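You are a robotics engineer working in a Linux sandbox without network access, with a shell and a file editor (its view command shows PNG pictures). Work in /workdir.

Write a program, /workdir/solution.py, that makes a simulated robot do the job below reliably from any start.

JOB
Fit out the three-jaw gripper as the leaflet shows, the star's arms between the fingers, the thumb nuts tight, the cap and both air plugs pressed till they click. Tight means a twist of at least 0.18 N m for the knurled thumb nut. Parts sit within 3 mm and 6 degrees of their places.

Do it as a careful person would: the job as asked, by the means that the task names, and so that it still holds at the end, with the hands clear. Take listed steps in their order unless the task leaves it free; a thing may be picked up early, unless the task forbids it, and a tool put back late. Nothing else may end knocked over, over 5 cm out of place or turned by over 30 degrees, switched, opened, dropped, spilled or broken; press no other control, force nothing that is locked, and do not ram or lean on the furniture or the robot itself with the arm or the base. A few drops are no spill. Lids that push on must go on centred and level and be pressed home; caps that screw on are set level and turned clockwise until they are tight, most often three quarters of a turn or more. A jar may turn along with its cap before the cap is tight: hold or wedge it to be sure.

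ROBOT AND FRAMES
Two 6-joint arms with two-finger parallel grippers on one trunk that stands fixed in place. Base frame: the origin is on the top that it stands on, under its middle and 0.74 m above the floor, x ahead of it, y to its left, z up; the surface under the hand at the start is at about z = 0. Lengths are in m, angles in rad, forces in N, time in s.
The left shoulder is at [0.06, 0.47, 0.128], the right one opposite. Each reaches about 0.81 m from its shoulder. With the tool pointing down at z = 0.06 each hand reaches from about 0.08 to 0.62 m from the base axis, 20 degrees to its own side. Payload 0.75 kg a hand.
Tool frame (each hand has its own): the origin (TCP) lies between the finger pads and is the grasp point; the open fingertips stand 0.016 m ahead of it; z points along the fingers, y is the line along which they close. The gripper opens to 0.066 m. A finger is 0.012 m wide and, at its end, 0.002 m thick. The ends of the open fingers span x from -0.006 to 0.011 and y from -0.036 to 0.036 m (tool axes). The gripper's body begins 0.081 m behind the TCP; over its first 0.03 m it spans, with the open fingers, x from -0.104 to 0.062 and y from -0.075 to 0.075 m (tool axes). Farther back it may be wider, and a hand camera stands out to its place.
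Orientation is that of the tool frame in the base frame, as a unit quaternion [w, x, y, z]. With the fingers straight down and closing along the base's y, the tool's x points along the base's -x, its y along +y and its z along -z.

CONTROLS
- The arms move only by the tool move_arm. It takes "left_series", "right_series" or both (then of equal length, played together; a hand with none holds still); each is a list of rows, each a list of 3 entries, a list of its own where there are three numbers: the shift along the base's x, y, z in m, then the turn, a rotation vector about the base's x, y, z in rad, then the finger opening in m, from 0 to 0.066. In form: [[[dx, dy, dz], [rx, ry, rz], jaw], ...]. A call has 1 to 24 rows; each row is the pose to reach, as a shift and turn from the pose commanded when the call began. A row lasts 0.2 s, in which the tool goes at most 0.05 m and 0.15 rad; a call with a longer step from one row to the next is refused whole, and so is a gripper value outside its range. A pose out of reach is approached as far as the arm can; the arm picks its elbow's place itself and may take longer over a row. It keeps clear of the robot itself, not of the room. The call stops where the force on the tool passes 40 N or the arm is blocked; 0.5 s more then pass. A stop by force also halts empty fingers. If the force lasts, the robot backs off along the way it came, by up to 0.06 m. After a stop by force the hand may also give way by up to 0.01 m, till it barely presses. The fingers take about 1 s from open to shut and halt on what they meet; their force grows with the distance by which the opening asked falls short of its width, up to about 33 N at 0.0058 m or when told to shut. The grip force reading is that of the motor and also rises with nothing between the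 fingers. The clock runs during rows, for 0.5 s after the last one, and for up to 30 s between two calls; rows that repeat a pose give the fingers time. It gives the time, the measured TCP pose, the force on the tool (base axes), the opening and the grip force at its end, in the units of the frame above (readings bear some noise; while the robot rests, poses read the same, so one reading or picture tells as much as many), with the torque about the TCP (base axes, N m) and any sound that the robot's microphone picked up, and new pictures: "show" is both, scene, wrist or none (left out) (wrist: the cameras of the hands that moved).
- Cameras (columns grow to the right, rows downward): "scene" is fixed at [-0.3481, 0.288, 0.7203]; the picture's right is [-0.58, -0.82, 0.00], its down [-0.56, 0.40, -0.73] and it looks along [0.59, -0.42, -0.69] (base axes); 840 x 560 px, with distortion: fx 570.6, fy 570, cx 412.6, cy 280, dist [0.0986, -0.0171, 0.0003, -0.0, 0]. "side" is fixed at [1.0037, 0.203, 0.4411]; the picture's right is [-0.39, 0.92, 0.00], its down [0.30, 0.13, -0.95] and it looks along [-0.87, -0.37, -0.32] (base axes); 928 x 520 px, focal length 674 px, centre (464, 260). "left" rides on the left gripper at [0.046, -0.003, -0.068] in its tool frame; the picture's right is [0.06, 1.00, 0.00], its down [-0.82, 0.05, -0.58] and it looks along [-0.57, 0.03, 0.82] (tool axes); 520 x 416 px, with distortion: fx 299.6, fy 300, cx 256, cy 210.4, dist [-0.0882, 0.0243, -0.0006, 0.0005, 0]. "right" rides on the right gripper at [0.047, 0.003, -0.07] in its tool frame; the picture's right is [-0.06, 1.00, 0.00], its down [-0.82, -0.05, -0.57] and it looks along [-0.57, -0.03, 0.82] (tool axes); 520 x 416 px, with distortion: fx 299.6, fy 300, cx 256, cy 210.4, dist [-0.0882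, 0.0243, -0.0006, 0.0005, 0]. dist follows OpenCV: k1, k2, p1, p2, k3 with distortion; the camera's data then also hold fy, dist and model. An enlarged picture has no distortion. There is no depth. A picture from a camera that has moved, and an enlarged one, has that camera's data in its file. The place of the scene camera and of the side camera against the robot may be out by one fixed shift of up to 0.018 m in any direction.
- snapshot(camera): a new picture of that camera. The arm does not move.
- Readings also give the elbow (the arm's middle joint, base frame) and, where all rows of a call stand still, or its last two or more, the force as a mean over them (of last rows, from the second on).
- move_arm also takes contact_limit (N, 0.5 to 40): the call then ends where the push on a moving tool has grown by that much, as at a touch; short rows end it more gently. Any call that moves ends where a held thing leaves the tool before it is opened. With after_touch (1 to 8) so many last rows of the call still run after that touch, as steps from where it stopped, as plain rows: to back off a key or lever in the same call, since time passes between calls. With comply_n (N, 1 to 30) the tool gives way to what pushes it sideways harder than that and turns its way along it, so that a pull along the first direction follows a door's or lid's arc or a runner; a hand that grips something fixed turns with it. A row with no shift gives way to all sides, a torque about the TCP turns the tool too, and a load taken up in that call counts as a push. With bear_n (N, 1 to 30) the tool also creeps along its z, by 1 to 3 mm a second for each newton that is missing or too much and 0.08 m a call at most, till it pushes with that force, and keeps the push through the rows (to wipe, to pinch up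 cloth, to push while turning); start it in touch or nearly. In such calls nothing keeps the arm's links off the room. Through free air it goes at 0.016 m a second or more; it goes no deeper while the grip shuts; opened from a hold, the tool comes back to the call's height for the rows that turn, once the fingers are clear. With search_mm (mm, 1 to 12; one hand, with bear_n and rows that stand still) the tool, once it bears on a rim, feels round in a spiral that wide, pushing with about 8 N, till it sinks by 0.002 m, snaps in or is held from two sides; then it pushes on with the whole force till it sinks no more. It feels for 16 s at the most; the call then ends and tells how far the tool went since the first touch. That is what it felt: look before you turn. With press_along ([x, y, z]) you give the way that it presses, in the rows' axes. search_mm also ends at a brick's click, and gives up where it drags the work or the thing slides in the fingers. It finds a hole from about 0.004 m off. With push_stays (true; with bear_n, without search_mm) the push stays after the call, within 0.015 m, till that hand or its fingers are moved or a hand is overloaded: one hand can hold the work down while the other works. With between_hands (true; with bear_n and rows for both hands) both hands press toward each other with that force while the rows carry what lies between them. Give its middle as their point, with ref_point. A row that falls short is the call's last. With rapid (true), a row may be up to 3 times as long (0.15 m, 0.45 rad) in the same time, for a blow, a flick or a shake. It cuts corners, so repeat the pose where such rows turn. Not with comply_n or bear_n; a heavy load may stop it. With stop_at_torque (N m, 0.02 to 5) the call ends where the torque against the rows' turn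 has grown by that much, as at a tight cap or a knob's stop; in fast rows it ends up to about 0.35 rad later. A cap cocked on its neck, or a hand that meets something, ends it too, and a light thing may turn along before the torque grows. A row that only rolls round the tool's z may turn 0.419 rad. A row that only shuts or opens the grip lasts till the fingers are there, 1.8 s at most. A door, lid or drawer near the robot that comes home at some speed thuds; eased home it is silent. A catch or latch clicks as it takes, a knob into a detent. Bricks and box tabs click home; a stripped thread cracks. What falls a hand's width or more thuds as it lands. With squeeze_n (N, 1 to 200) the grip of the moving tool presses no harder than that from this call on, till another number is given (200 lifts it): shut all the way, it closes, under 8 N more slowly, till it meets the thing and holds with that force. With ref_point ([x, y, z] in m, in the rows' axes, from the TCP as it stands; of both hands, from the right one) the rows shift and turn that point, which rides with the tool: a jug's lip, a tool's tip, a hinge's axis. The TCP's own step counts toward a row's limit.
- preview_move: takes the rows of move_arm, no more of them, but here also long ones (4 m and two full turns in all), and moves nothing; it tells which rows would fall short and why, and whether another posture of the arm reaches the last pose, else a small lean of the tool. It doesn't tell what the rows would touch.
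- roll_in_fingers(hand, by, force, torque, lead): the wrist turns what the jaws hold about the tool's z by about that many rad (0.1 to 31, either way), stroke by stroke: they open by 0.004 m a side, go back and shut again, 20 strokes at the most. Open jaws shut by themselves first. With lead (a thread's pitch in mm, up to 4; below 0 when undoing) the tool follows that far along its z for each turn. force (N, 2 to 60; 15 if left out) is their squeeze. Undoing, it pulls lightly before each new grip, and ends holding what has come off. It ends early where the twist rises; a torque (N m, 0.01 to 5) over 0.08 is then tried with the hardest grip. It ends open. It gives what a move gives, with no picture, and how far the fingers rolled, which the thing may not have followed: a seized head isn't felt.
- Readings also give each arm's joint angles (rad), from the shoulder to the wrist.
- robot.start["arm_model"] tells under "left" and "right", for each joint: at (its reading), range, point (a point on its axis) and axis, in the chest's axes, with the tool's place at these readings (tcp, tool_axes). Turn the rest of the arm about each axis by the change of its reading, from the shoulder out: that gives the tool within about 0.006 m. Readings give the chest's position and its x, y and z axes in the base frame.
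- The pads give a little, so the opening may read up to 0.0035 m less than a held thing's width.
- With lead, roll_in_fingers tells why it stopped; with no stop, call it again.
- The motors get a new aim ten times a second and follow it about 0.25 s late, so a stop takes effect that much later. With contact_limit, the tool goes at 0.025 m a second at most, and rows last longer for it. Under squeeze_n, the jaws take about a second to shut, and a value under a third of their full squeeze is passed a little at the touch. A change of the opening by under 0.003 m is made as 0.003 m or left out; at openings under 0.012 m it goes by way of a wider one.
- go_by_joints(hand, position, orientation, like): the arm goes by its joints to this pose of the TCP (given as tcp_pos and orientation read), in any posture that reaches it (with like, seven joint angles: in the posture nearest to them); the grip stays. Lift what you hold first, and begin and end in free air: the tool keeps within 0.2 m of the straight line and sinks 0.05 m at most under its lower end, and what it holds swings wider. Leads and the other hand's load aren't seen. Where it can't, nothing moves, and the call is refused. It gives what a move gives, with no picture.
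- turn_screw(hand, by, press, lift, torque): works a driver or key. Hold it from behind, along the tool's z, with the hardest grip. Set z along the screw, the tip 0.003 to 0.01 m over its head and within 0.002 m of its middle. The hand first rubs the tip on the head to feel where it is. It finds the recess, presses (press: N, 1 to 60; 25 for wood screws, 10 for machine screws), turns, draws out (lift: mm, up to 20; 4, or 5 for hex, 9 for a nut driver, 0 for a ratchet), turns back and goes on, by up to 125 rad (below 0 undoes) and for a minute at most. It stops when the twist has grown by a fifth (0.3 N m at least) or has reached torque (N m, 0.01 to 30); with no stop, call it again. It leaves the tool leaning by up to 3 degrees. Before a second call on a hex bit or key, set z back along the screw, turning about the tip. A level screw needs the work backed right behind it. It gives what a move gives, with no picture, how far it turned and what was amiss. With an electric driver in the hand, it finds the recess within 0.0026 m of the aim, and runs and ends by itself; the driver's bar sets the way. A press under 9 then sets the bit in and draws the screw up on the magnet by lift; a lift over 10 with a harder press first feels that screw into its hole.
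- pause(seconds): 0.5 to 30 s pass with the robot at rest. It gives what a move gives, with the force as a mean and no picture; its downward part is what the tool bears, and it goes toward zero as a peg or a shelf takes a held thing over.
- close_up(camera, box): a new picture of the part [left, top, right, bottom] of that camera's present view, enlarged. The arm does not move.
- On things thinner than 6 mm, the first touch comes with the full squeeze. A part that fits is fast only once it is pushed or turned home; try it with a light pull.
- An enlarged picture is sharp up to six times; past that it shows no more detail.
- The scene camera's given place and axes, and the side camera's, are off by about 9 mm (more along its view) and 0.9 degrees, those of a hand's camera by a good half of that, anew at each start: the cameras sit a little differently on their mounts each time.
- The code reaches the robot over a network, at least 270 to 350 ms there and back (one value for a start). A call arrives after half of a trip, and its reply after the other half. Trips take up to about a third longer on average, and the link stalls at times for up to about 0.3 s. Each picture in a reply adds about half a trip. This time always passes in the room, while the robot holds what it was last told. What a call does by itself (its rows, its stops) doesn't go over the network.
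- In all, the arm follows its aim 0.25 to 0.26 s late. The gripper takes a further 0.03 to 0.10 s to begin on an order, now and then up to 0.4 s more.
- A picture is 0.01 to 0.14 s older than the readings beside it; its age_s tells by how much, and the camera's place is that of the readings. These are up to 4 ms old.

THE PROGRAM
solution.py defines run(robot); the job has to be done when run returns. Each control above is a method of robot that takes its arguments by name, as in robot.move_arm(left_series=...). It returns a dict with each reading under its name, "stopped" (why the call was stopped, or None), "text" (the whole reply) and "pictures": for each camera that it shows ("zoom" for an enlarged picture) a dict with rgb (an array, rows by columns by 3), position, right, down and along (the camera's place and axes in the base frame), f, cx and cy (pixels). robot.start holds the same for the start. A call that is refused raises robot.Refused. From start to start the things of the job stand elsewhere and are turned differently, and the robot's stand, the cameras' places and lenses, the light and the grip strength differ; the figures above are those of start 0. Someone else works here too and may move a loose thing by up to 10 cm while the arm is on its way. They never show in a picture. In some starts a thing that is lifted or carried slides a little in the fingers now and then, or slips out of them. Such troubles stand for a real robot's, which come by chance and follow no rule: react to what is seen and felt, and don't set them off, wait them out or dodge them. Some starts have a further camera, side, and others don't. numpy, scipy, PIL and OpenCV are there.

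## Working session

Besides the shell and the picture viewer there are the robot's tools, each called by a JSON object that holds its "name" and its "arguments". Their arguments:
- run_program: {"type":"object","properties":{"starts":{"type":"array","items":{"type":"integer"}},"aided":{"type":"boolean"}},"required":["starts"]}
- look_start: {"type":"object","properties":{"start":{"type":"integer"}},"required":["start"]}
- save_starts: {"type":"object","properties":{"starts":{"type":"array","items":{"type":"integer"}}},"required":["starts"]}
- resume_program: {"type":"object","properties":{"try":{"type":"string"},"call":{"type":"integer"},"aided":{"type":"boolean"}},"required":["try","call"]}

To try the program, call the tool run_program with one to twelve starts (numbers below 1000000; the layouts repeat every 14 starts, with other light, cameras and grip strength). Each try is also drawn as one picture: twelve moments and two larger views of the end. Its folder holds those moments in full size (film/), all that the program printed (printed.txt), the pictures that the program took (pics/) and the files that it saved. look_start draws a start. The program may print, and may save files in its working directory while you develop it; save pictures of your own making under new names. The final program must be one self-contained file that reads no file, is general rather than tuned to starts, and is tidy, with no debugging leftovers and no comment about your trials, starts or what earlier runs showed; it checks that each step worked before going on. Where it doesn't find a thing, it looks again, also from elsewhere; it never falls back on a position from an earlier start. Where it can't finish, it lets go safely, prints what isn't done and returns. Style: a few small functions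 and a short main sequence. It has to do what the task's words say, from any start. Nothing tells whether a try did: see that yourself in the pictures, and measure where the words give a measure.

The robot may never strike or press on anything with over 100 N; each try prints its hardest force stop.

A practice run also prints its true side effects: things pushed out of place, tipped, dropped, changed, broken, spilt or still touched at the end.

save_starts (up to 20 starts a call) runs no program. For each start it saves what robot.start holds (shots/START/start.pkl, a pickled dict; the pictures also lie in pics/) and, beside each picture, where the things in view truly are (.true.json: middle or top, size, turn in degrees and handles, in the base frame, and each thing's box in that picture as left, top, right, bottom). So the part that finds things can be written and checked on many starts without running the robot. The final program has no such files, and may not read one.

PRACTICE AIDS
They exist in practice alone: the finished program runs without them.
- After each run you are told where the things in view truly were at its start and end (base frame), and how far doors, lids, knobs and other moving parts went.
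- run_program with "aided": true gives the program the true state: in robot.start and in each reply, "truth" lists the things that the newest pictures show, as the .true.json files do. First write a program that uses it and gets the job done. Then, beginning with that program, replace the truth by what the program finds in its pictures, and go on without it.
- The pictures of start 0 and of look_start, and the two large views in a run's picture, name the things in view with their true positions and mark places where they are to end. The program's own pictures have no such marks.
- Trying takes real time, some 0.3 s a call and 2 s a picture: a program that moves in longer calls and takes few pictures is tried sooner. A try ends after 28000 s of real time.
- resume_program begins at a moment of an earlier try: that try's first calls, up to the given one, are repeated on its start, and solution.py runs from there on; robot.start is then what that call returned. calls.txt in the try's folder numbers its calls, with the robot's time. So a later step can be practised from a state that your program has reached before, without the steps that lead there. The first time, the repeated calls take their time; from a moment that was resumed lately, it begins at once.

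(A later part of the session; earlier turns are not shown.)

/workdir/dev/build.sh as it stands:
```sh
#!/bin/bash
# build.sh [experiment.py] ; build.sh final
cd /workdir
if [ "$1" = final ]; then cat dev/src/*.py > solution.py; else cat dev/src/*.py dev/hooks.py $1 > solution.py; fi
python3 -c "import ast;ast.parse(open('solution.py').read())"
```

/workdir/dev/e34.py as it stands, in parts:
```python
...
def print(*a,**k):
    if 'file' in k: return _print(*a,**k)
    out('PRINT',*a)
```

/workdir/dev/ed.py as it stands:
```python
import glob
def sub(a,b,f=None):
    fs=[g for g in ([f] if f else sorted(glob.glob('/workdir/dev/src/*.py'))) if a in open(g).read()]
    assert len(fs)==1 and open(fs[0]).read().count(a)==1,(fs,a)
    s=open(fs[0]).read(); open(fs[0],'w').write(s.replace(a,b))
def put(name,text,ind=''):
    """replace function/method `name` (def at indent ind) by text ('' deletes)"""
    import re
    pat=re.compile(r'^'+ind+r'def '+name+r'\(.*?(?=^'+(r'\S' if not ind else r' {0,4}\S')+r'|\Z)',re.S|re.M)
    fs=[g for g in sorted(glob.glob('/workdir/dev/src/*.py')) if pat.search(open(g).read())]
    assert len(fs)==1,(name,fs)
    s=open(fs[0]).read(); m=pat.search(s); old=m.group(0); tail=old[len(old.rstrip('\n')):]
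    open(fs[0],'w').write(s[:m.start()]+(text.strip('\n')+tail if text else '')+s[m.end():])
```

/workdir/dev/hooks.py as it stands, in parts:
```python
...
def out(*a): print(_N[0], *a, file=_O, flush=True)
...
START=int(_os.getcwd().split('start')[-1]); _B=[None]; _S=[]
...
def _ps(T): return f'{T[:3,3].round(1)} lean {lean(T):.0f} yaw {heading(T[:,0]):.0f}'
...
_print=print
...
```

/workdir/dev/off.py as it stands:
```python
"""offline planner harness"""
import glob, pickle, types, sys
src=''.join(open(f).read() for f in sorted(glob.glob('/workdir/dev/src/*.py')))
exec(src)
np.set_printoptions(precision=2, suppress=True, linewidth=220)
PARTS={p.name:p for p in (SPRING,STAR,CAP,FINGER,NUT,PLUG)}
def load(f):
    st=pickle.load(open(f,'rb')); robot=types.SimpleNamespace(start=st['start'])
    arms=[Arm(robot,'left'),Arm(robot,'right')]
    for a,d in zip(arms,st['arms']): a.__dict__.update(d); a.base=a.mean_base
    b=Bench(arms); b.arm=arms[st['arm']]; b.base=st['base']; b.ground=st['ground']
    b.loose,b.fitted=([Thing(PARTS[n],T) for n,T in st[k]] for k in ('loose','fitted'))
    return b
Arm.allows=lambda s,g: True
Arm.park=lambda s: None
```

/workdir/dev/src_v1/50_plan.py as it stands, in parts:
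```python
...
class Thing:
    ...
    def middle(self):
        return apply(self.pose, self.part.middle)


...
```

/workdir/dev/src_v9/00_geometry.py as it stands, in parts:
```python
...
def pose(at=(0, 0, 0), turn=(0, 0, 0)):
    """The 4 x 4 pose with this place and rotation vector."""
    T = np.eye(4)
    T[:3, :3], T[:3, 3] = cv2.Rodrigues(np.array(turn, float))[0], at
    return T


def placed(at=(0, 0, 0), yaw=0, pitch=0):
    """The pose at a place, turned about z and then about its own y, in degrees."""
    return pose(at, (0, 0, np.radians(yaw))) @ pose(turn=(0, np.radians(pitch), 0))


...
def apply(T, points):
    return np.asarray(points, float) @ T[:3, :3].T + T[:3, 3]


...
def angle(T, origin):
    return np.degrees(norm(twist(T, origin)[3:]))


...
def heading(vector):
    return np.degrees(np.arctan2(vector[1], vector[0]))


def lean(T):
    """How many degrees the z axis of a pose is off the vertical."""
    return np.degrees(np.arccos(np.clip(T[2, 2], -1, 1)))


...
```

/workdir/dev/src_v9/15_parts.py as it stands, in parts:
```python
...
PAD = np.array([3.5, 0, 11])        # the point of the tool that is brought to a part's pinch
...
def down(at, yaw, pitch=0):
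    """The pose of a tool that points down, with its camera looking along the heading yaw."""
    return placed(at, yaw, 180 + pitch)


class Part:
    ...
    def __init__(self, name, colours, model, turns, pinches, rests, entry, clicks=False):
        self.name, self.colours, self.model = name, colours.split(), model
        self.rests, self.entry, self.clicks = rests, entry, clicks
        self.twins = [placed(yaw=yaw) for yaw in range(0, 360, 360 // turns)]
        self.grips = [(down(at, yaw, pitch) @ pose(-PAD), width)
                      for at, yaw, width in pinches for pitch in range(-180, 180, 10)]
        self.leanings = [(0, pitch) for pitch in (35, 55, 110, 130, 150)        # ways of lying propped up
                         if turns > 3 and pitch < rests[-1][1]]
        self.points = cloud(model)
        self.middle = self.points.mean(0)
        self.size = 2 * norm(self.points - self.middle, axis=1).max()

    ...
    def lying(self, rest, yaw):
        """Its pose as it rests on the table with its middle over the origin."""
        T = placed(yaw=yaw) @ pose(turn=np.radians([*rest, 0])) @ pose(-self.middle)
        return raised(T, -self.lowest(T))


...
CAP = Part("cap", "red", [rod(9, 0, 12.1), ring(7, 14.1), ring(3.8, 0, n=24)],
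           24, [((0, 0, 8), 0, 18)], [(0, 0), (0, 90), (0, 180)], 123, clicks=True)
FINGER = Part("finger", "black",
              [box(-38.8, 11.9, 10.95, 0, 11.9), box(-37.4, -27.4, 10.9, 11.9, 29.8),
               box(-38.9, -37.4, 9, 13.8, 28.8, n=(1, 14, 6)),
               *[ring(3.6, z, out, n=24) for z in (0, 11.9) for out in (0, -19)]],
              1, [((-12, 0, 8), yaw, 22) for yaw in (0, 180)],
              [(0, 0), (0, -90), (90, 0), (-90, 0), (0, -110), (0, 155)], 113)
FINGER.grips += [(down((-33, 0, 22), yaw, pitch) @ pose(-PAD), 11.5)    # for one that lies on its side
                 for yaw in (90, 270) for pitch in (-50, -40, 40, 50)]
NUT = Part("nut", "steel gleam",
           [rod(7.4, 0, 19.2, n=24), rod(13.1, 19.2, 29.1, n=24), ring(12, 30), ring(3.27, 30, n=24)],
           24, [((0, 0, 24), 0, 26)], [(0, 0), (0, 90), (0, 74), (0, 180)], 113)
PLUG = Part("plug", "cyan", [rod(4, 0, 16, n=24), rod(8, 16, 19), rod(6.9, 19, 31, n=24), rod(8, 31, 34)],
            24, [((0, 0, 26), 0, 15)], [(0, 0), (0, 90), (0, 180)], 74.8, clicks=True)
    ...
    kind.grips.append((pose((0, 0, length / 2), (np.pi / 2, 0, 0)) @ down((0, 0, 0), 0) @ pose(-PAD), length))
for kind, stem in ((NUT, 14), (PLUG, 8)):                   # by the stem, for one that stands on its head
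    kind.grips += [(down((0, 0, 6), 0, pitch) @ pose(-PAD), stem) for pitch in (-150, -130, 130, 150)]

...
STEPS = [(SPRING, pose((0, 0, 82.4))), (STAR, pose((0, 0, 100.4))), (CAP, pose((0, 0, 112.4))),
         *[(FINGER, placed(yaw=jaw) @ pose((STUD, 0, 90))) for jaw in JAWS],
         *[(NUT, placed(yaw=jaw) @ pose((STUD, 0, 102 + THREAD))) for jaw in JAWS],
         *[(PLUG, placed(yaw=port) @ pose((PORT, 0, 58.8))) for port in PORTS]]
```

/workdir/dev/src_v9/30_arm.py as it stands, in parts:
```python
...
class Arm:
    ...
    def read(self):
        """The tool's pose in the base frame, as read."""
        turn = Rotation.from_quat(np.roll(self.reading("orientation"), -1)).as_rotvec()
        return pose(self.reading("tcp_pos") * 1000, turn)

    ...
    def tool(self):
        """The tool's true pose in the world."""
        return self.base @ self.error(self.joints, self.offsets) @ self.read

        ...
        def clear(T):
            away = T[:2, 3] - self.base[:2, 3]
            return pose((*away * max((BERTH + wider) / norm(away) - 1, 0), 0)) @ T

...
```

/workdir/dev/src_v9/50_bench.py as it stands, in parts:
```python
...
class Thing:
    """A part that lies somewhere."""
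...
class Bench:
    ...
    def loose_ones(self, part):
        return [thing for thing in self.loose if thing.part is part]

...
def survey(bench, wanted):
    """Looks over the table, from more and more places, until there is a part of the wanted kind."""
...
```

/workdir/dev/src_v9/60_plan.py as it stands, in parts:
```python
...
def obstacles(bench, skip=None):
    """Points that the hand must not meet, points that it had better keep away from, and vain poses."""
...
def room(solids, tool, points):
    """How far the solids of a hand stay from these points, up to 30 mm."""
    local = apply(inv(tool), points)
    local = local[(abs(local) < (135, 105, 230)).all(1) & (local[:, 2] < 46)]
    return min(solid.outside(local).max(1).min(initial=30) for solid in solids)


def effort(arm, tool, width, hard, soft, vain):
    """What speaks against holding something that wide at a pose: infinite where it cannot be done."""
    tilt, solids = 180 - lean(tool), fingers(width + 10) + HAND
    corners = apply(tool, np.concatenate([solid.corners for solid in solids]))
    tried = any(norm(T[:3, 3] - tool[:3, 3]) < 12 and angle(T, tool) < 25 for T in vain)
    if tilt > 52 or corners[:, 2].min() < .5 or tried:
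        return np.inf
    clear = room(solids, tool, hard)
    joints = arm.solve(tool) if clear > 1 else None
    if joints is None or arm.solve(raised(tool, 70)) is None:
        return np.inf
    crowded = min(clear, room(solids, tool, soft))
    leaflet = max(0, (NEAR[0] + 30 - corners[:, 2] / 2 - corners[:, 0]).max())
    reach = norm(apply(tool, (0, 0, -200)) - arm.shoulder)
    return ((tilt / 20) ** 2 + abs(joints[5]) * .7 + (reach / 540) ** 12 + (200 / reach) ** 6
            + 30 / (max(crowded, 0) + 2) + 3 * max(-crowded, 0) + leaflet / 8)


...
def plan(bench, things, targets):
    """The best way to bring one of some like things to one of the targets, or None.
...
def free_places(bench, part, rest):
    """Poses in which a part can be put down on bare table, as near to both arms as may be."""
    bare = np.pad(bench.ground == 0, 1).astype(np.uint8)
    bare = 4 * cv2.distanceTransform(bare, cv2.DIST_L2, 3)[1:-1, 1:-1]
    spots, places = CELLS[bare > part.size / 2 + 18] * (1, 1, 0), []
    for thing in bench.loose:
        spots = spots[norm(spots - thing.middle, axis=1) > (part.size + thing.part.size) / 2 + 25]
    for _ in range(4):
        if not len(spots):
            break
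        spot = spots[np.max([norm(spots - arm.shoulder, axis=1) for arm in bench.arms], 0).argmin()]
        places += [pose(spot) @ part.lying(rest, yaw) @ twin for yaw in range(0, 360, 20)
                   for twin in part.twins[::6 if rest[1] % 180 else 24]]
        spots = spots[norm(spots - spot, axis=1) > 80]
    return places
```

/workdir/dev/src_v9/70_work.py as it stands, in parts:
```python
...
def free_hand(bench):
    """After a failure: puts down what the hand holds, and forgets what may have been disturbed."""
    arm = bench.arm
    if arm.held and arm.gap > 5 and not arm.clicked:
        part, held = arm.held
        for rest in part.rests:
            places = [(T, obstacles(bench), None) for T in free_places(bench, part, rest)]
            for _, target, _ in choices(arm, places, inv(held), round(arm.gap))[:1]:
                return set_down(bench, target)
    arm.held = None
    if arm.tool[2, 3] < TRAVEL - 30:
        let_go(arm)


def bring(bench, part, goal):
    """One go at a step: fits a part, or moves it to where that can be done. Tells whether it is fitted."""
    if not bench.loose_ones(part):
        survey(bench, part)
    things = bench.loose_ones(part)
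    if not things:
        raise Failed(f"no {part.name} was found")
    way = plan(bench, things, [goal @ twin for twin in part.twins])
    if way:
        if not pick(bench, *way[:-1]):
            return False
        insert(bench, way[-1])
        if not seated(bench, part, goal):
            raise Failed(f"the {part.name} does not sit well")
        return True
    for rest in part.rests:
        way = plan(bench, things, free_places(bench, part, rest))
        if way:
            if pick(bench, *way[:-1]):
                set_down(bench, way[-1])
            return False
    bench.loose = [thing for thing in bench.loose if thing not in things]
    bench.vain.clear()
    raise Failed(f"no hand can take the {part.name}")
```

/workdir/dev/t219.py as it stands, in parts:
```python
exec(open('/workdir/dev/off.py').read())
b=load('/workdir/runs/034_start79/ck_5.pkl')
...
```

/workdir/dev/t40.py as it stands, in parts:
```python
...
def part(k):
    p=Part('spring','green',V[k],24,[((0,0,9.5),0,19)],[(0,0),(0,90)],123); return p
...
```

```bash
cd /workdir; cat > dev/t220.py <<'EOF'
exec(open('/workdir/dev/off.py').read())
import time, collections
# usage: part n seed
name,n,seed=sys.argv[1],int(sys.argv[2]),int(sys.argv[3]); part=PARTS[name]
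rests=[part.rests[int(i)] for i in sys.argv[4].split(',')] if len(sys.argv)>4 else part.rests
rng=np.random.default_rng(seed)
k=[p for p,_ in STEPS].index(part)
cks=sorted(glob.glob(f'/workdir/runs/033_start*/ck_{k}.pkl')); B=[load(f) for f in cks]
log=[]
def pick(bench,arm,grip,width,thing,T): bench.loose.remove(thing); bench.arm=arm; return True
def set_down(bench,T): bench.loose.append(Thing(part,T)); log.append('L%.0f'%lean(T))
def insert(bench,T): pass
def seated(*a): return True
for rest in rests:
    res=collections.Counter(); t0=time.time()
    for i in range(n):
        j=rng.integers(len(B)); b=B[j]; keep=list(b.loose); src=[t for t in keep if t.part is part]
        if not src: continue
        b.loose=[t for t in keep if t.part is not part]
        while True:
            at=src[rng.integers(len(src))].middle*(1,1,0)*(1 if rng.random()<.7 else rng.uniform(.4,1))+np.r_[rng.normal(0,35,2),0]
            T=pose(at)@part.lying(rest,rng.uniform(0,360)); P=apply(T,part.points)
            if abs(P[:,:2]).max(1).min()>87 and norm(apply(inv(b.base),P)[:,:2]-(-15,0),axis=1).min()>50 and all(norm(t.middle[:2]-at[:2])>(t.part.size+part.size)/2 for t in b.loose): break
        b.loose.append(Thing(part,T)); log.clear(); r='loop'
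        try:
            for go in range(5):
                if bring(b,part,STEPS[k+rng.integers(3)*(part in(FINGER,NUT))*0][1]): r='ok%d'%go; break
        except Failed as e: r='dead%d'%len(log)
        if not r.startswith('ok'): print('   ',name,rest,cks[j].split('/')[-2],at[:2].round(),'x',T[:2,0].round(1),'z',T[:2,2].round(1),r,log,flush=True)
        res[r]+=1; b.loose=keep
    print(name,rest,dict(sorted(res.items())),'%.0fs'%(time.time()-t0),flush=True)
EOF
export OMP_NUM_THREADS=1 OPENBLAS_NUM_THREADS=1; (timeout 560 python3 dev/t220.py finger 25 0 > tmp/sw_f.txt 2>&1 &) ; timeout 560 sh -c 'for p in nut plug spring cap star; do python3 dev/t220.py $p 8 0; done' > tmp/sw_o.txt 2>&1; cat tmp/sw_f.txt tmp/sw_o.txt
```

```text
finger (0, 0) {'ok0': 24, 'ok1': 1} 10s
    finger (0, -90) 033_start85 [  -6. -153.] x [-0.  0.] z [ 1.  -0.1] loop ['L90', 'L90', 'L90', 'L90', 'L90']
    finger (0, -90) 033_start86 [  87. -195.] x [0. 0.] z [-0.8 -0.6] loop ['L90', 'L90', 'L90', 'L90', 'L90']
    finger (0, -90) 033_start81 [ 196. -248.] x [0. 0.] z [-0.7 -0.7] loop ['L90', 'L90', 'L90', 'L90', 'L90']
    finger (0, -90) 033_start85 [ 100. -205.] x [-0.  0.] z [ 0.8 -0.6] loop ['L90', 'L90', 'L90', 'L90', 'L90']
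finger (0, -90) {'loop': 4, 'ok0': 2, 'ok1': 15, 'ok2': 1, 'ok3': 3} 141s
    finger (90, 0) 033_start76 [ 103. -150.] x [-0.2 -1. ] z [-1.   0.2] dead0 []
    finger (90, 0) 033_start76 [  62. -124.] x [-1.   0.3] z [0.3 1. ] dead0 []
    finger (90, 0) 033_start81 [  93. -149.] x [-0.4 -0.9] z [-0.9  0.4] dead0 []
    finger (90, 0) 033_start80 [  26. -135.] x [-0.9  0.4] z [0.4 0.9] dead0 []
    finger (90, 0) 033_start85 [ 131. -227.] x [0.1 1. ] z [ 1.  -0.1] dead0 []
    finger (90, 0) 033_start86 [ 159. -136.] x [-0.2 -1. ] z [-1.   0.2] dead0 []
    finger (90, 0) 033_start78 [  51. -127.] x [-1. -0.] z [-0.  1.] dead0 []
    finger (90, 0) 033_start82 [-160. -119.] x [-1.  -0.3] z [-0.3  1. ] dead0 []
finger (90, 0) {'dead0': 8, 'ok0': 10, 'ok1': 7} 6s
    finger (-90, 0) 033_start76 [  10. -128.] x [0.6 0.8] z [-0.8  0.6] dead0 []
    finger (-90, 0) 033_start79 [  99. -286.] x [-0.8  0.6] z [-0.6 -0.8] dead0 []
    finger (-90, 0) 033_start81 [  58. -307.] x [-0.8  0.7] z [-0.7 -0.8] dead0 []
    finger (-90, 0) 033_start79 [150. -56.] x [-0.4  0.9] z [-0.9 -0.4] dead0 []
    finger (-90, 0) 033_start83 [  93. -161.] x [1. 0.] z [-0.  1.] dead0 []
    finger (-90, 0) 033_start81 [  87. -330.] x [-0.9  0.4] z [-0.4 -0.9] dead0 []
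    finger (-90, 0) 033_start77 [ 168. -303.] x [-0.1  1. ] z [-1.  -0.1] dead0 []
finger (-90, 0) {'dead0': 7, 'ok0': 18} 2s
    finger (0, -110) 033_start85 [ 112. -248.] x [ 0.3 -0.1] z [ 0.9 -0.1] loop ['L90', 'L90', 'L90', 'L90', 'L90']
    finger (0, -110) 033_start85 [ -29. -114.] x [ 0.2 -0.3] z [ 0.4 -0.8] loop ['L90', 'L90', 'L90', 'L90', 'L90']
finger (0, -110) {'loop': 2, 'ok1': 11, 'ok2': 9, 'ok3': 3} 209s
nut (0, 0) {'ok0': 8} 30s
    nut (0, 90) 033_start85 [156. 257.] x [0. 0.] z [1.  0.1] loop ['L90', 'L90', 'L90', 'L90', 'L90']
nut (0, 90) {'loop': 1, 'ok0': 6, 'ok1': 1} 44s
nut (0, 74) {'ok0': 8} 8s
nut (0, 180) {'ok1': 8} 40s
plug (0, 0) {'ok0': 8} 23s
    plug (0, 90) 033_start84 [-146.   97.] x [ 0. -0.] z [ 1.  -0.3] loop ['L90', 'L90', 'L90', 'L90', 'L90']
plug (0, 90) {'loop': 1, 'ok0': 4, 'ok1': 1, 'ok3': 2} 42s
    plug (0, 180) 033_start78 [-45. 184.] x [-0.  1.] z [ 0. -0.] loop ['L90', 'L90', 'L90', 'L90', 'L90']
    plug (0, 180) 033_start85 [-140.   97.] x [-1.  -0.3] z [0. 0.] loop ['L90', 'L90', 'L90', 'L90', 'L90']
    plug (0, 180) 033_start85 [-140.  117.] x [ 0.1 -1. ] z [-0.  0.] loop ['L90', 'L90', 'L90', 'L90', 'L90']
    plug (0, 180) 033_start85 [-112.  138.] x [-0.7  0.7] z [ 0. -0.] loop ['L90', 'L90', 'L90', 'L90', 'L90']
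plug (0, 180) {'loop': 4, 'ok1': 3, 'ok3': 1} 143s
spring (0, 0) {} 0s
spring (0, 90) {} 0s
cap (0, 0) {'ok0': 8} 25s
    cap (0, 90) 033_start84 [111. 184.] x [0. 0.] z [0.8 0.5] loop ['L90', 'L90', 'L90', 'L90', 'L90']
cap (0, 90) {'loop': 1, 'ok0': 7} 16s
    cap (0, 180) 033_start83 [108. 261.] x [0.9 0.4] z [-0. -0.] loop ['L180', 'L180', 'L180', 'L180', 'L180']
    cap (0, 180) 033_start78 [130. 139.] x [-0.4  0.9] z [ 0. -0.] loop ['L180', 'L180', 'L180', 'L180', 'L180']
    cap (0, 180) 033_start83 [ 80. 247.] x [-0.4  0.9] z [ 0. -0.] loop ['L180', 'L180', 'L180', 'L180', 'L180']
    cap (0, 180) 033_start77 [224. 207.] x [ 0.1 -1. ] z [-0.  0.] loop ['L180', 'L180', 'L180', 'L180', 'L180']
    cap (0, 180) 033_start85 [129. 174.] x [-0.7  0.8] z [ 0. -0.] loop ['L180', 'L180', 'L180', 'L180', 'L180']
    cap (0, 180) 033_start83 [ 77. 139.] x [-0.4  0.9] z [ 0. -0.] loop ['L180', 'L180', 'L180', 'L180', 'L180']
    cap (0, 180) 033_start82 [ 91. 102.] x [0.9 0.4] z [-0. -0.] loop ['L180', 'L180', 'L180', 'L180', 'L180']
    cap (0, 180) 033_start85 [154. 231.] x [-0.3 -0.9] z [0. 0.] loop ['L180', 'L180', 'L180', 'L180', 'L180']
cap (0, 180) {'loop': 8} 42s
star (0, 0) {'ok0': 7} 5s
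```

```bash
cd /workdir/dev; cat > p_tmp.py <<'EOF'
from ed import *
sub('''FINGER.grips += [(down((-33, 0, 22), yaw, pitch) @ pose(-PAD), 11.5)    # for one that lies on its side
                 for yaw in (90, 270) for pitch in (-50, -40, 40, 50)]
''', '''FINGER.grips += [(down((-33, 0, 22), yaw, pitch) @ pose(-PAD), 11.5)    # for one that lies on its side
                 for yaw in (90, 270) for pitch in (-50, -40, 40, 50)]
FINGER.grips += [(pose((-9.5, 0, 6), (roll, 0, 0)) @ down((0, 0, 0), yaw) @ pose(-PAD), 12)
                 for roll in (-np.pi / 2, np.pi / 2) for yaw in (0, 180)]
''')
sub('''for kind, stem in ((NUT, 14), (PLUG, 8)):                   # by the stem, for one that stands on its head
''', '''for kind, stem in ((CAP, 18), (NUT, 14), (PLUG, 8)):        # by the foot, for one that stands on its head
''')
sub('''    corners = apply(tool, np.concatenate([solid.corners for solid in solids]))
    tried = any(norm(T[:3, 3] - tool[:3, 3]) < 12 and angle(T, tool) < 25 for T in vain)
    if tilt > 52 or corners[:, 2].min() < .5 or tried:
        return np.inf
    clear = room(solids, tool, hard)
''', '''    if tilt > 52 or any(norm(T[:3, 3] - tool[:3, 3]) < 12 and angle(T, tool) < 25 for T in vain):
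        return np.inf
    corners = apply(tool, np.concatenate([solid.corners for solid in solids]))
    clear = room(solids, tool, hard) if corners[:, 2].min() > .5 else 0
''')
sub('''        spots = spots[norm(spots - spot, axis=1) > 80]
    return places
''', '''        spots = spots[norm(spots - spot, axis=1) > 80]
    return places


def stations(bench, part, targets):
    """Yields sets of free places from which a part can be brought to a target, in more and more moves."""
    around, known = obstacles(bench), set()
    holds = [(arm, *grip) for arm in bench.arms for grip in part.grips]

    def serves(hold, poses):
        arm, grip, width = hold
        return any(effort(arm, T @ grip, width, *around) < np.inf for T in poses)

    for _ in range(3):
        new = {k for k, hold in enumerate(holds) if k not in known and serves(hold, targets)}
        known, targets = known | new, []
        for rest in part.rests:
            places = [T for T in free_places(bench, part, rest)
                      if any(serves(holds[k], T @ part.twins) for k in new)]
            targets += places
            yield places
''')
sub('''    way = plan(bench, things, [goal @ twin for twin in part.twins])
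''', '''    way = plan(bench, things, goal @ part.twins)
''')
sub('''    for rest in part.rests:
        way = plan(bench, things, free_places(bench, part, rest))
        if way:
''', '''    for places in stations(bench, part, goal @ part.twins):
        way = places and plan(bench, things, places)
        if way:
''')
sub('''        self.twins = [placed(yaw=yaw) for yaw in range(0, 360, 360 // turns)]
''', '''        self.twins = np.array([placed(yaw=yaw) for yaw in range(0, 360, 360 // turns)])
''')
EOF
python3 p_tmp.py; cd ..; grep -n "twins" dev/src/*.py | cut -c1-150; sed -i 's/k=\[p for p,_ in STEPS\].index(part)/k=[p for p,_ in STEPS].index(part); kk=max(k,1)/; s/ck_{k}.pkl/ck_{kk}.pkl/' dev/t220.py
python3 - <<'EOF'
s=open('/workdir/dev/t220.py').read()
s=s.replace("src=[t for t in keep if t.part is part]","src=[t for t in keep if t.part is (part if k else CAP)]; b.fitted=b.fitted[:k]")
s=s.replace("STEPS[k+rng.integers(3)*(part in(FINGER,NUT))*0][1]","goal").replace("b.loose.append(Thing(part,T)); log.clear()","goal=STEPS[k+rng.integers([p for p,_ in STEPS].count(part))][1]; b.loose.append(Thing(part,T)); log.clear()")
open('/workdir/dev/t220.py','w').write(s)
EOF
export OMP_NUM_THREADS=1 OPENBLAS_NUM_THREADS=1; (timeout 560 python3 dev/t220.py finger 25 0 > tmp/sw_f.txt 2>&1 &) ; timeout 560 sh -c 'for p in nut plug spring cap star; do python3 dev/t220.py $p 8 0; done' > tmp/sw_o.txt 2>&1; cat tmp/sw_f.txt tmp/sw_o.txt
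```

```text
dev/src/15_parts.py:27:        self.twins = np.array([placed(yaw=yaw) for yaw in range(0, 360, 360 // turns)])
dev/src/50_bench.py:75:                   for yaw in range(0, 360 // (1 if rest[1] % 180 else len(part.twins)), 10)]
dev/src/60_plan.py:49:               for around in [obstacles(bench, thing)] for twin in part.twins]
dev/src/60_plan.py:80:                   for twin in part.twins[::6 if rest[1] % 180 else 24]]
dev/src/60_plan.py:99:                      if any(serves(holds[k], T @ part.twins) for k in new)]
dev/src/70_work.py:41:    now = min((seen.pose @ twin for twin in part.twins), key=lambda now: angle(now, T))
dev/src/70_work.py:129:    turned = lean(T) if len(part.twins) > 3 else min(angle(T @ twin, goal) for twin in part.twins)
dev/src/70_work.py:167:    way = plan(bench, things, goal @ part.twins)
dev/src/70_work.py:175:    for places in stations(bench, part, goal @ part.twins):
finger (0, 0) {'ok0': 25} 10s
finger (0, -90) {'ok0': 5, 'ok1': 16, 'ok2': 4} 96s
finger (90, 0) {'ok0': 9, 'ok1': 16} 36s
finger (-90, 0) {'ok0': 13, 'ok1': 12} 28s
finger (0, -110) {'ok1': 17, 'ok2': 8} 136s
    finger (0, 155) 033_start86 [ 158. -315.] x [-0.4 -0.8] z [0.2 0.4] dead0 []
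    finger (0, 155) 033_start79 [123. -55.] x [-0.1  0.9] z [ 0.  -0.4] dead0 []
    finger (0, 155) 033_start83 [  87. -112.] x [ 0.2 -0.9] z [-0.1  0.4] dead0 []
    finger (0, 155) 033_start82 [ -30. -171.] x [0.4 0.8] z [-0.2 -0.4] loop ['L155', 'L110', 'L90', 'L90', 'L0']
nut (0, 0) {'ok0': 8} 42s
nut (0, 90) {'ok0': 7, 'ok1': 1} 23s
nut (0, 74) {'ok0': 7, 'ok1': 1} 22s
nut (0, 180) {'ok1': 8} 106s
plug (0, 0) {'ok0': 8} 22s
plug (0, 90) {'ok0': 4, 'ok1': 4} 32s
plug (0, 180) {'ok1': 8} 114s
spring (0, 0) {'ok0': 8} 24s
spring (0, 90) {'ok0': 4, 'ok1': 4} 35s
cap (0, 0) {'ok0': 8} 26s
cap (0, 90) {'ok0': 6, 'ok1': 2} 18s
cap (0, 180) {'ok1': 8} 64s
star (0, 0) {'ok0': 5} 3s
```

```bash
cd /workdir/dev; pkill -f t220.py; cat > p_tmp.py <<'EOF'
from ed import *
sub('''    for _ in range(3):
        new = {''', '''    while len(targets):
        new = {''')
EOF
python3 p_tmp.py; cd ..; sed -i 's/for go in range(5)/for go in range(8)/' dev/t220.py
export OMP_NUM_THREADS=1 OPENBLAS_NUM_THREADS=1; timeout 560 python3 dev/t220.py finger 30 1 5 > tmp/sw_a.txt 2>&1 &
timeout 560 python3 dev/t220.py finger 100 2 2,3 > tmp/sw_b.txt 2>&1; wait; cat tmp/sw_a.txt tmp/sw_b.txt
```

```text
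    finger (90, 0) 033_start84 [  51. -120.] x [-0.8 -0.5] z [-0.5  0.8] dead0 []
    finger (90, 0) 033_start87 [ -34. -112.] x [-0.2 -1. ] z [-1.   0.2] dead0 []
    finger (90, 0) 033_start78 [  12. -119.] x [-0.1 -1. ] z [-1.   0.1] dead0 []
finger (90, 0) {'dead0': 3, 'ok0': 34, 'ok1': 63} 166s
    finger (-90, 0) 033_start80 [ 96. -99.] x [0.1 1. ] z [-1.   0.1] dead0 []
    finger (-90, 0) 033_start77 [   5. -127.] x [-0.8  0.5] z [-0.5 -0.8] dead0 []
finger (-90, 0) {'dead0': 2, 'ok0': 43, 'ok1': 55} 136s
```

```bash
cd /workdir/dev; cat > p_tmp.py <<'EOF'
from ed import *
sub('''@ down((0, 0, 0), yaw) @ pose(-PAD), 12)
                 for roll in (-np.pi / 2, np.pi / 2) for yaw in (0, 180)]
''', '''@ down((0, 0, 0), yaw, pitch) @ pose(-PAD), 12)
                 for roll in (-np.pi / 2, np.pi / 2) for yaw in (0, 180) for pitch in (-30, 0, 30)]
''')
sub("for pitch in (-50, -40, 40, 50)]", "for pitch in (-65, -50, -40, 40, 50, 65)]")
EOF
python3 p_tmp.py; cd ..
export OMP_NUM_THREADS=1 OPENBLAS_NUM_THREADS=1; timeout 560 python3 dev/t220.py finger 15 1 5 > tmp/sw_a.txt 2>&1 &
timeout 560 python3 dev/t220.py finger 100 2 2,3 > tmp/sw_b.txt 2>&1; wait; cat tmp/sw_a.txt tmp/sw_b.txt; cat dev/e32.py
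```

```text
finger (0, 155) {'ok2': 8, 'ok3': 6, 'ok4': 1} 329s
finger (90, 0) {'ok0': 34, 'ok1': 66} 154s
finger (-90, 0) {'ok0': 43, 'ok1': 57} 156s

_drop=[False]; _rise0=Arm.rise
def _rise(self,h):
    if h==40 and self.held and _drop[0]:
        _drop[0]=False; _rise0(self,_HI); self.grip(self.gap+7); self.grip(0); out('PRINT DROP')
    else: _rise0(self,h)
Arm.rise=_rise; _HI=40
def screw(b,nut): pass
_seated0=seated
def seated(b,p,g,travel=0): return _seated0(b,p,raised(g,6),6) if p is NUT and g[2,3]<105 else _seated0(b,p,g,travel)
_do0=do_step
def do_step(b,p,g):
    _drop[0]=True
    try: _do0(b,p,g)
    except Failed as e:
        out('PRINT GAVEUP',e)
        with suppress(Failed): free_hand(b)
        b.fitted.append(Thing(p,pose((0,0,10))))
def print(*a,**k):
    if 'file' in k: return _print(*a,**k)
    out('PRINT',*a)
```

```bash
cd /workdir; cat > dev/e40.py <<'EOF'


STEPS[:]=STEPS[2:6]
def lay(b,thing,T):
    part=thing.part; T=np.array([t@w for t in T for w in part.twins[::24]])
    for _ in range(6):
        way=plan(b,[thing],T); final=bool(way)
        for places in ([] if way else stations(b,part,T)):
            way=places and plan(b,[thing],places)
            if way: break
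        if not way: return out('PRINT LAY no way')
        ok=pick(b,*way[:-1])
        if ok: set_down(b,way[-1])
        thing=b.loose[-1]
        if ok and final: return out('PRINT LAID',part.name,_ps(thing.pose))
_do0=do_step; _first=[True]
def do_step(b,p,g):
    if _first[0]:
        _first[0]=False; survey(b,FINGER); rng=np.random.default_rng(START)
        for k,t in enumerate(b.loose_ones(FINGER)[:3]+b.loose_ones(CAP)):
            at=t.middle*(1,1,0)
            if k<2:
                rest=[(90,0),(-90,0)][rng.integers(2)]; want=heading((b.arms[1].shoulder if k==0 else np.zeros(3))-at)
                Ts=[pose(at)@FINGER.lying(rest,want+d-heading(FINGER.lying(rest,0)[:,2])) for d in (-10,0,10)]
            elif t.part is FINGER: Ts=[pose(at)@FINGER.lying([(0,155),(0,-90)][START%2],y) for y in range(0,360,30)]
            else: Ts=[T@w for T in free_places(b,CAP,(0,180)) for w in CAP.twins]
            try: lay(b,t,Ts)
            except Failed as e: out('PRINT LAYFAIL',e); free_hand(b)
        b.loose=[]; out('PRINT RECOVER')
    try: _do0(b,p,g)
    except Failed as e:
        out('PRINT GAVEUP',e)
        with suppress(Failed): free_hand(b)
        b.fitted.append(Thing(p,pose((0,0,10))))
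def print(*a,**k):
    if 'file' in k: return _print(*a,**k)
    out('PRINT',*a)
EOF
dev/build.sh dev/e40.py
```

```text
(no output)
```

{"name": "run_program", "arguments": {"starts": [219,210,203,76,82,87]}}

```text
start 219: the program ran to its end; ended at 3074 s after 2089 calls; force stops 2, the hardest at 49 N; side effects: none; picture: runs/039_start219/film.png
truly, at the start (base frame, m): green spring middle [0.004, 0.124, 0.009], turned -96.0 degrees; pusher star middle [0.112, -0.282, 0.006], turned -13.0 degrees; gripper finger middle [0.278, -0.108, 0.015], turned -150.0 degrees; gripper finger middle [0.231, -0.246, 0.015], turned -148.0 degrees; gripper finger middle [0.263, -0.176, 0.015], turned 160.0 degrees; red cap middle [0.285, 0.174, 0.019], turned -153.0 degrees; knurled thumb nut middle [0.26, 0.1, 0.027], turned -153.0 degrees; knurled thumb nut middle [0.235, 0.149, 0.027], turned -153.0 degrees; knurled thumb nut middle [0.193, 0.207, 0.027], turned -39.0 degrees; blue air plug middle [0.035, 0.182, 0.027], turned -174.0 degrees; blue air plug middle [0.03, 0.231, 0.027], turned -174.0 degrees; parts board middle [0.26, 0.162, 0.01], turned 117.0 degrees; plug holder middle [0.032, 0.206, 0.013], turned 96.0 degrees
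truly, at the end (base frame, m): green spring middle [0.004, 0.124, 0.009], turned -96.0 degrees; pusher star middle [0.112, -0.282, 0.006], turned -13.0 degrees; gripper finger middle [0.08, -0.01, 0.106], turned -180.0 degrees; gripper finger middle [0.163, 0.038, 0.106], turned 60.0 degrees; gripper finger middle [0.163, -0.058, 0.106], turned -59.0 degrees; red cap middle [0.135, -0.01, 0.121], turned 179.0 degrees; knurled thumb nut middle [0.26, 0.1, 0.027], turned -153.0 degrees; knurled thumb nut middle [0.235, 0.149, 0.027], turned -153.0 degrees; knurled thumb nut middle [0.184, 0.205, 0.023], turned -29.0 degrees; blue air plug middle [0.035, 0.182, 0.027], turned -174.0 degrees; blue air plug middle [0.03, 0.231, 0.027], turned -174.0 degrees; parts board middle [0.26, 0.162, 0.01], turned 117.0 degrees; plug holder middle [0.032, 0.206, 0.013], turned 96.0 degrees

start 210: the program ran to its end; ended at 2033 s after 841 calls; force stops 0; side effects: none; picture: runs/039_start210/film.png
truly, at the start (base frame, m): green spring middle [0.323, -0.043, 0.009], turned 29.0 degrees; pusher star middle [-0.08, -0.138, 0.006], turned 93.0 degrees; gripper finger middle [0.239, -0.225, 0.015], turned 115.0 degrees; gripper finger middle [0.067, -0.192, 0.015], turned 172.0 degrees; gripper finger middle [0.015, -0.294, 0.015], turned 179.0 degrees; red cap middle [0.405, 0.039, 0.019], turned 114.0 degrees; knurled thumb nut middle [0.332, 0.067, 0.027], turned 114.0 degrees; knurled thumb nut middle [0.382, 0.09, 0.027], turned 114.0 degrees; knurled thumb nut middle [0.432, 0.113, 0.027], turned 114.0 degrees; blue air plug middle [0.095, 0.187, 0.027], turned 136.0 degrees; blue air plug middle [0.129, 0.223, 0.027], turned 136.0 degrees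; parts board middle [0.394, 0.065, 0.01], turned 24.0 degrees; plug holder middle [0.112, 0.205, 0.013], turned 46.0 degrees; leaflet middle [-0.122, 0.173, 0.133], turned 44.0 degrees
truly, at the end (base frame, m): green spring middle [0.323, -0.043, 0.009], turned 29.0 degrees; pusher star middle [-0.08, -0.138, 0.006], turned 93.0 degrees; gripper finger middle [0.12, 0.007, 0.106], turned 135.0 degrees; gripper finger middle [0.145, -0.085, 0.106], turned -104.0 degrees; gripper finger middle [0.213, -0.017, 0.106], turned 15.0 degrees; red cap middle [0.159, -0.032, 0.121], turned -71.0 degrees; knurled thumb nut middle [0.325, 0.064, 0.029], turned 107.0 degrees; knurled thumb nut middle [0.383, 0.091, 0.027], turned 114.0 degrees; knurled thumb nut middle [0.433, 0.114, 0.027], turned 114.0 degrees; blue air plug middle [0.095, 0.187, 0.027], turned 136.0 degrees; blue air plug middle [0.129, 0.223, 0.027], turned 136.0 degrees; plug holder middle [0.112, 0.205, 0.013], turned 46.0 degrees; parts board middle [0.394, 0.065, 0.01], turned 24.0 degrees

start 203: the program ran to its end; ended at 1996 s after 825 calls; force stops 3, the hardest at 48 N; side effects: none; picture: runs/039_start203/film.png
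truly, at the start (base frame, m): green spring middle [0.341, 0.294, 0.009], turned 7.0 degrees; pusher star middle [0.011, -0.196, 0.006], turned 101.0 degrees; gripper finger middle [0.188, -0.199, 0.015], turned 180.0 degrees; gripper finger middle [0.19, -0.156, 0.015], turned -177.0 degrees; gripper finger middle [0.284, -0.316, 0.015], turned -160.0 degrees; red cap middle [0.317, 0.206, 0.019], turned -170.0 degrees; knurled thumb nut middle [0.272, 0.142, 0.027], turned -170.0 degrees; knurled thumb nut middle [0.265, 0.185, 0.027], turned 53.0 degrees; knurled thumb nut middle [0.252, 0.25, 0.027], turned -170.0 degrees; blue air plug middle [0.145, 0.157, 0.027], turned -170.0 degrees; blue air plug middle [0.136, 0.206, 0.027], turned -170.0 degrees; parts board middle [0.29, 0.201, 0.01], turned 100.0 degrees; plug holder middle [0.141, 0.181, 0.013], turned 100.0 degrees
truly, at the end (base frame, m): green spring middle [0.341, 0.294, 0.009], turned 7.0 degrees; pusher star middle [0.011, -0.196, 0.006], turned 101.0 degrees; gripper finger middle [0.08, -0.01, 0.106], turned -178.0 degrees; gripper finger middle [0.163, -0.058, 0.106], turned -59.0 degrees; gripper finger middle [0.163, 0.038, 0.106], turned 60.0 degrees; red cap middle [0.135, -0.01, 0.121], turned -29.0 degrees; knurled thumb nut middle [0.272, 0.142, 0.027], turned -170.0 degrees; knurled thumb nut middle [0.265, 0.185, 0.027], turned 53.0 degrees; knurled thumb nut middle [0.252, 0.25, 0.027], turned -170.0 degrees; blue air plug middle [0.153, 0.162, 0.027], turned -167.0 degrees; blue air plug middle [0.141, 0.21, 0.027], turned -167.0 degrees; parts board middle [0.29, 0.201, 0.01], turned 100.0 degrees; plug holder middle [0.148, 0.185, 0.013], turned 102.0 degrees

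start 76: the program ran to its end; ended at 1252 s after 573 calls; force stops 0; side effects: none; picture: runs/039_start76/film.png
truly, at the start (base frame, m): green spring middle [0.054, 0.13, 0.009], turned 72.0 degrees; pusher star middle [-0.001, -0.152, 0.006], turned 92.0 degrees; gripper finger middle [0.206, -0.155, 0.015], turned -179.0 degrees; gripper finger middle [0.237, -0.209, 0.015], turned -162.0 degrees; gripper finger middle [0.22, -0.312, 0.015], turned 162.0 degrees; red cap middle [0.325, 0.132, 0.019], turned -156.0 degrees; knurled thumb nut middle [0.287, 0.034, 0.027], turned -47.0 degrees; knurled thumb nut middle [0.274, 0.109, 0.027], turned -156.0 degrees; knurled thumb nut middle [0.251, 0.159, 0.027], turned -156.0 degrees; blue air plug middle [0.144, 0.238, 0.027], turned 173.0 degrees; blue air plug middle [0.151, 0.288, 0.027], turned 173.0 degrees; parts board middle [0.299, 0.121, 0.01], turned 114.0 degrees; plug holder middle [0.147, 0.263, 0.013], turned 83.0 degrees
truly, at the end (base frame, m): green spring middle [0.054, 0.13, 0.009], turned 72.0 degrees; pusher star middle [-0.001, -0.152, 0.006], turned 92.0 degrees; gripper finger middle [0.08, -0.01, 0.106], turned -180.0 degrees; gripper finger middle [0.163, 0.038, 0.106], turned 60.0 degrees; gripper finger middle [0.287, -0.064, 0.026], turned -160.0 degrees; red cap middle [0.135, -0.01, 0.121], turned -136.0 degrees; knurled thumb nut middle [0.286, 0.034, 0.027], turned -47.0 degrees; knurled thumb nut middle [0.274, 0.109, 0.027], turned -145.0 degrees; knurled thumb nut middle [0.251, 0.16, 0.027], turned -156.0 degrees; blue air plug middle [0.144, 0.238, 0.027], turned 173.0 degrees; blue air plug middle [0.151, 0.288, 0.027], turned 173.0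 degrees; plug holder middle [0.147, 0.263, 0.013], turned 83.0 degrees; parts board middle [0.299, 0.121, 0.01], turned 114.0 degrees

start 82: the program ran to its end; ended at 1352 s after 584 calls; force stops 0; side effects: none; picture: runs/039_start82/film.png
truly, at the start (base frame, m): green spring middle [0.268, 0.126, 0.009], turned 30.0 degrees; pusher star middle [0.078, -0.2, 0.006], turned 5.0 degrees; gripper finger middle [0.254, -0.153, 0.015], turned -150.0 degrees; gripper finger middle [0.1, -0.094, 0.015], turned 167.0 degrees; gripper finger middle [0.171, -0.261, 0.015], turned -68.0 degrees; red cap middle [0.326, 0.275, 0.019], turned -169.0 degrees; knurled thumb nut middle [0.281, 0.21, 0.027], turned -169.0 degrees; knurled thumb nut middle [0.271, 0.264, 0.027], turned -169.0 degrees; knurled thumb nut middle [0.27, 0.329, 0.027], turned -5.0 degrees; blue air plug middle [0.167, 0.218, 0.027], turned 169.0 degrees; blue air plug middle [0.177, 0.267, 0.027], turned 169.0 degrees; parts board middle [0.298, 0.269, 0.01], turned 101.0 degrees; plug holder middle [0.172, 0.242, 0.013], turned 79.0 degrees
truly, at the end (base frame, m): green spring middle [0.268, 0.126, 0.009], turned 30.0 degrees; pusher star middle [0.078, -0.2, 0.006], turned 5.0 degrees; gripper finger middle [0.163, 0.088, 0.106], turned 61.0 degrees; gripper finger middle [0.163, -0.008, 0.106], turned -59.0 degrees; gripper finger middle [0.079, 0.04, 0.106], turned -180.0 degrees; red cap middle [0.135, 0.04, 0.121], turned -59.0 degrees; knurled thumb nut middle [0.281, 0.21, 0.027], turned -169.0 degrees; knurled thumb nut middle [0.271, 0.264, 0.027], turned -169.0 degrees; knurled thumb nut middle [0.27, 0.329, 0.027], turned -5.0 degrees; blue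 air plug middle [0.167, 0.218, 0.027], turned 169.0 degrees; blue air plug middle [0.177, 0.267, 0.027], turned 169.0 degrees; parts board middle [0.298, 0.269, 0.01], turned 101.0 degrees; plug holder middle [0.172, 0.242, 0.013], turned 79.0 degrees

start 87: the program ran to its end; ended at 1515 s after 681 calls; force stops 0; side effects: none; picture: runs/039_start87/film.png
truly, at the start (base frame, m): green spring middle [0.071, 0.285, 0.009], turned -165.0 degrees; pusher star middle [0.013, -0.252, 0.006], turned 123.0 degrees; gripper finger middle [0.056, -0.143, 0.015], turned -176.0 degrees; gripper finger middle [0.186, -0.203, 0.015], turned -167.0 degrees; gripper finger middle [0.197, -0.33, 0.015], turned -162.0 degrees; red cap middle [0.299, 0.15, 0.019], turned -171.0 degrees; knurled thumb nut middle [0.256, 0.115, 0.027], turned 174.0 degrees; knurled thumb nut middle [0.262, 0.169, 0.027], turned 174.0 degrees; knurled thumb nut middle [0.268, 0.224, 0.027], turned 174.0 degrees; blue air plug middle [0.166, 0.234, 0.027], turned -157.0 degrees; blue air plug middle [0.147, 0.28, 0.027], turned -157.0 degrees; parts board middle [0.29, 0.166, 0.01], turned 84.0 degrees; plug holder middle [0.157, 0.257, 0.013], turned 113.0 degrees
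truly, at the end (base frame, m): green spring middle [0.071, 0.285, 0.009], turned -165.0 degrees; pusher star middle [0.013, -0.252, 0.006], turned 123.0 degrees; gripper finger middle [0.079, -0.01, 0.106], turned -179.0 degrees; gripper finger middle [0.163, -0.058, 0.106], turned -60.0 degrees; gripper finger middle [0.163, 0.038, 0.106], turned 60.0 degrees; red cap middle [0.135, -0.01, 0.121], turned -151.0 degrees; knurled thumb nut middle [0.256, 0.115, 0.027], turned 174.0 degrees; knurled thumb nut middle [0.262, 0.169, 0.027], turned 174.0 degrees; knurled thumb nut middle [0.268, 0.224, 0.027], turned 174.0 degrees; blue air plug middle [0.166, 0.234, 0.027], turned -157.0 degrees; blue air plug middle [0.147, 0.28, 0.027], turned -157.0 degrees; plug holder middle [0.157, 0.257, 0.013], turned 113.0 degrees; parts board middle [0.29, 0.166, 0.01], turned 84.0 degrees
```

```bash
cd /workdir; ls; ls dev; cp -r dev/src dev/src_v10; for d in runs/039_start*; do echo $d; done; cat dev/sum.sh; cat dev/show.sh
```

```text
dev
pics
runs
shots
solution.py
start0
tmp
ba.py
build.sh
chuckfit.py
e1.py
e2.py
e3.py
e30.py
e31.py
e32.py
e33.py
e34.py
e35.py
e36.py
e37.py
e38.py
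e39.py
e4.py
e40.py
e5.py
e6.py
e7.py
e8.py
e9.py
ed.py
final_v8.py
final_v9.py
grid.py
hooks.py
kin.py
lib0.py
mont.py
off.py
p_tmp.py
refine.py
refine2.py
show.sh
src
src_v1
src_v2
src_v3
src_v4
src_v5
src_v6
src_v7
src_v8
src_v9
sum.sh
t1.py
t10.py
t11.py
t12.py
t13.py
t14.py
t15.py
t16.py
t17.py
t18.py
t19.py
t2.py
t20.py
t21.py
t219.py
t22.py
t220.py
t23.py
t24.py
t25.py
t26.py
t27.py
t3.py
t30.py
t31.py
t32.py
t33.py
t34.py
t35.py
t36.py
t37.py
t38.py
t39.py
t4.py
t40.py
t41.py
t42.py
t43.py
t44.py
t45.py
t46.py
t47.py
t48.py
t49.py
t5.py
t50.py
t51.py
t52.py
t53.py
t54.py
t55.py
t56.py
t57.py
t58.py
t59.py
t6.py
t60.py
t7.py
t8.py
t9.py
tq.sh
v.py
vis0.py
runs/039_start203
runs/039_start210
runs/039_start219
runs/039_start76
runs/039_start82
runs/039_start87
#!/bin/bash
# sum.sh RUN : one compact line per event
for d in /workdir/runs/$1_start*; do echo -n "== ${d##*_}: "; awk '
/ STEP /{printf "| %s@%s ",$3,$1} / LOWER .*False/{printf "x "} / TIGHTEN /{printf "T%s ",substr($3,1,1)} / STAND /{printf "S%s ",substr($3,1,1)}
/ PLAN /{printf "P%s ",($6=="None")?"0":substr($6,3,1) ($8 ~ /^0\/0/ ? "" : substr($8,1,length($8)-2))} / PRINT /{$1="";$2="";gsub(/Trying again: /,"");printf "<%s> ",substr($0,3,60)} / CRASH/{printf "CRASH "} / END /{print "END",$1,$4}' $d/out.txt; done
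#!/bin/bash
# compact log: merges 'at' lines into preceding move
awk '/^[0-9]+ at /{sub(/^[0-9]+ at/,"");printf " @%s",$0;next}{printf "\n%s",$0}END{print ""}' $1 | sed -E 's/ +/ /g; s/\[ /[/g; s/ \]/]/g; s/ tilt / /; s/ move / /' | cut -c1-${2:-190}
```

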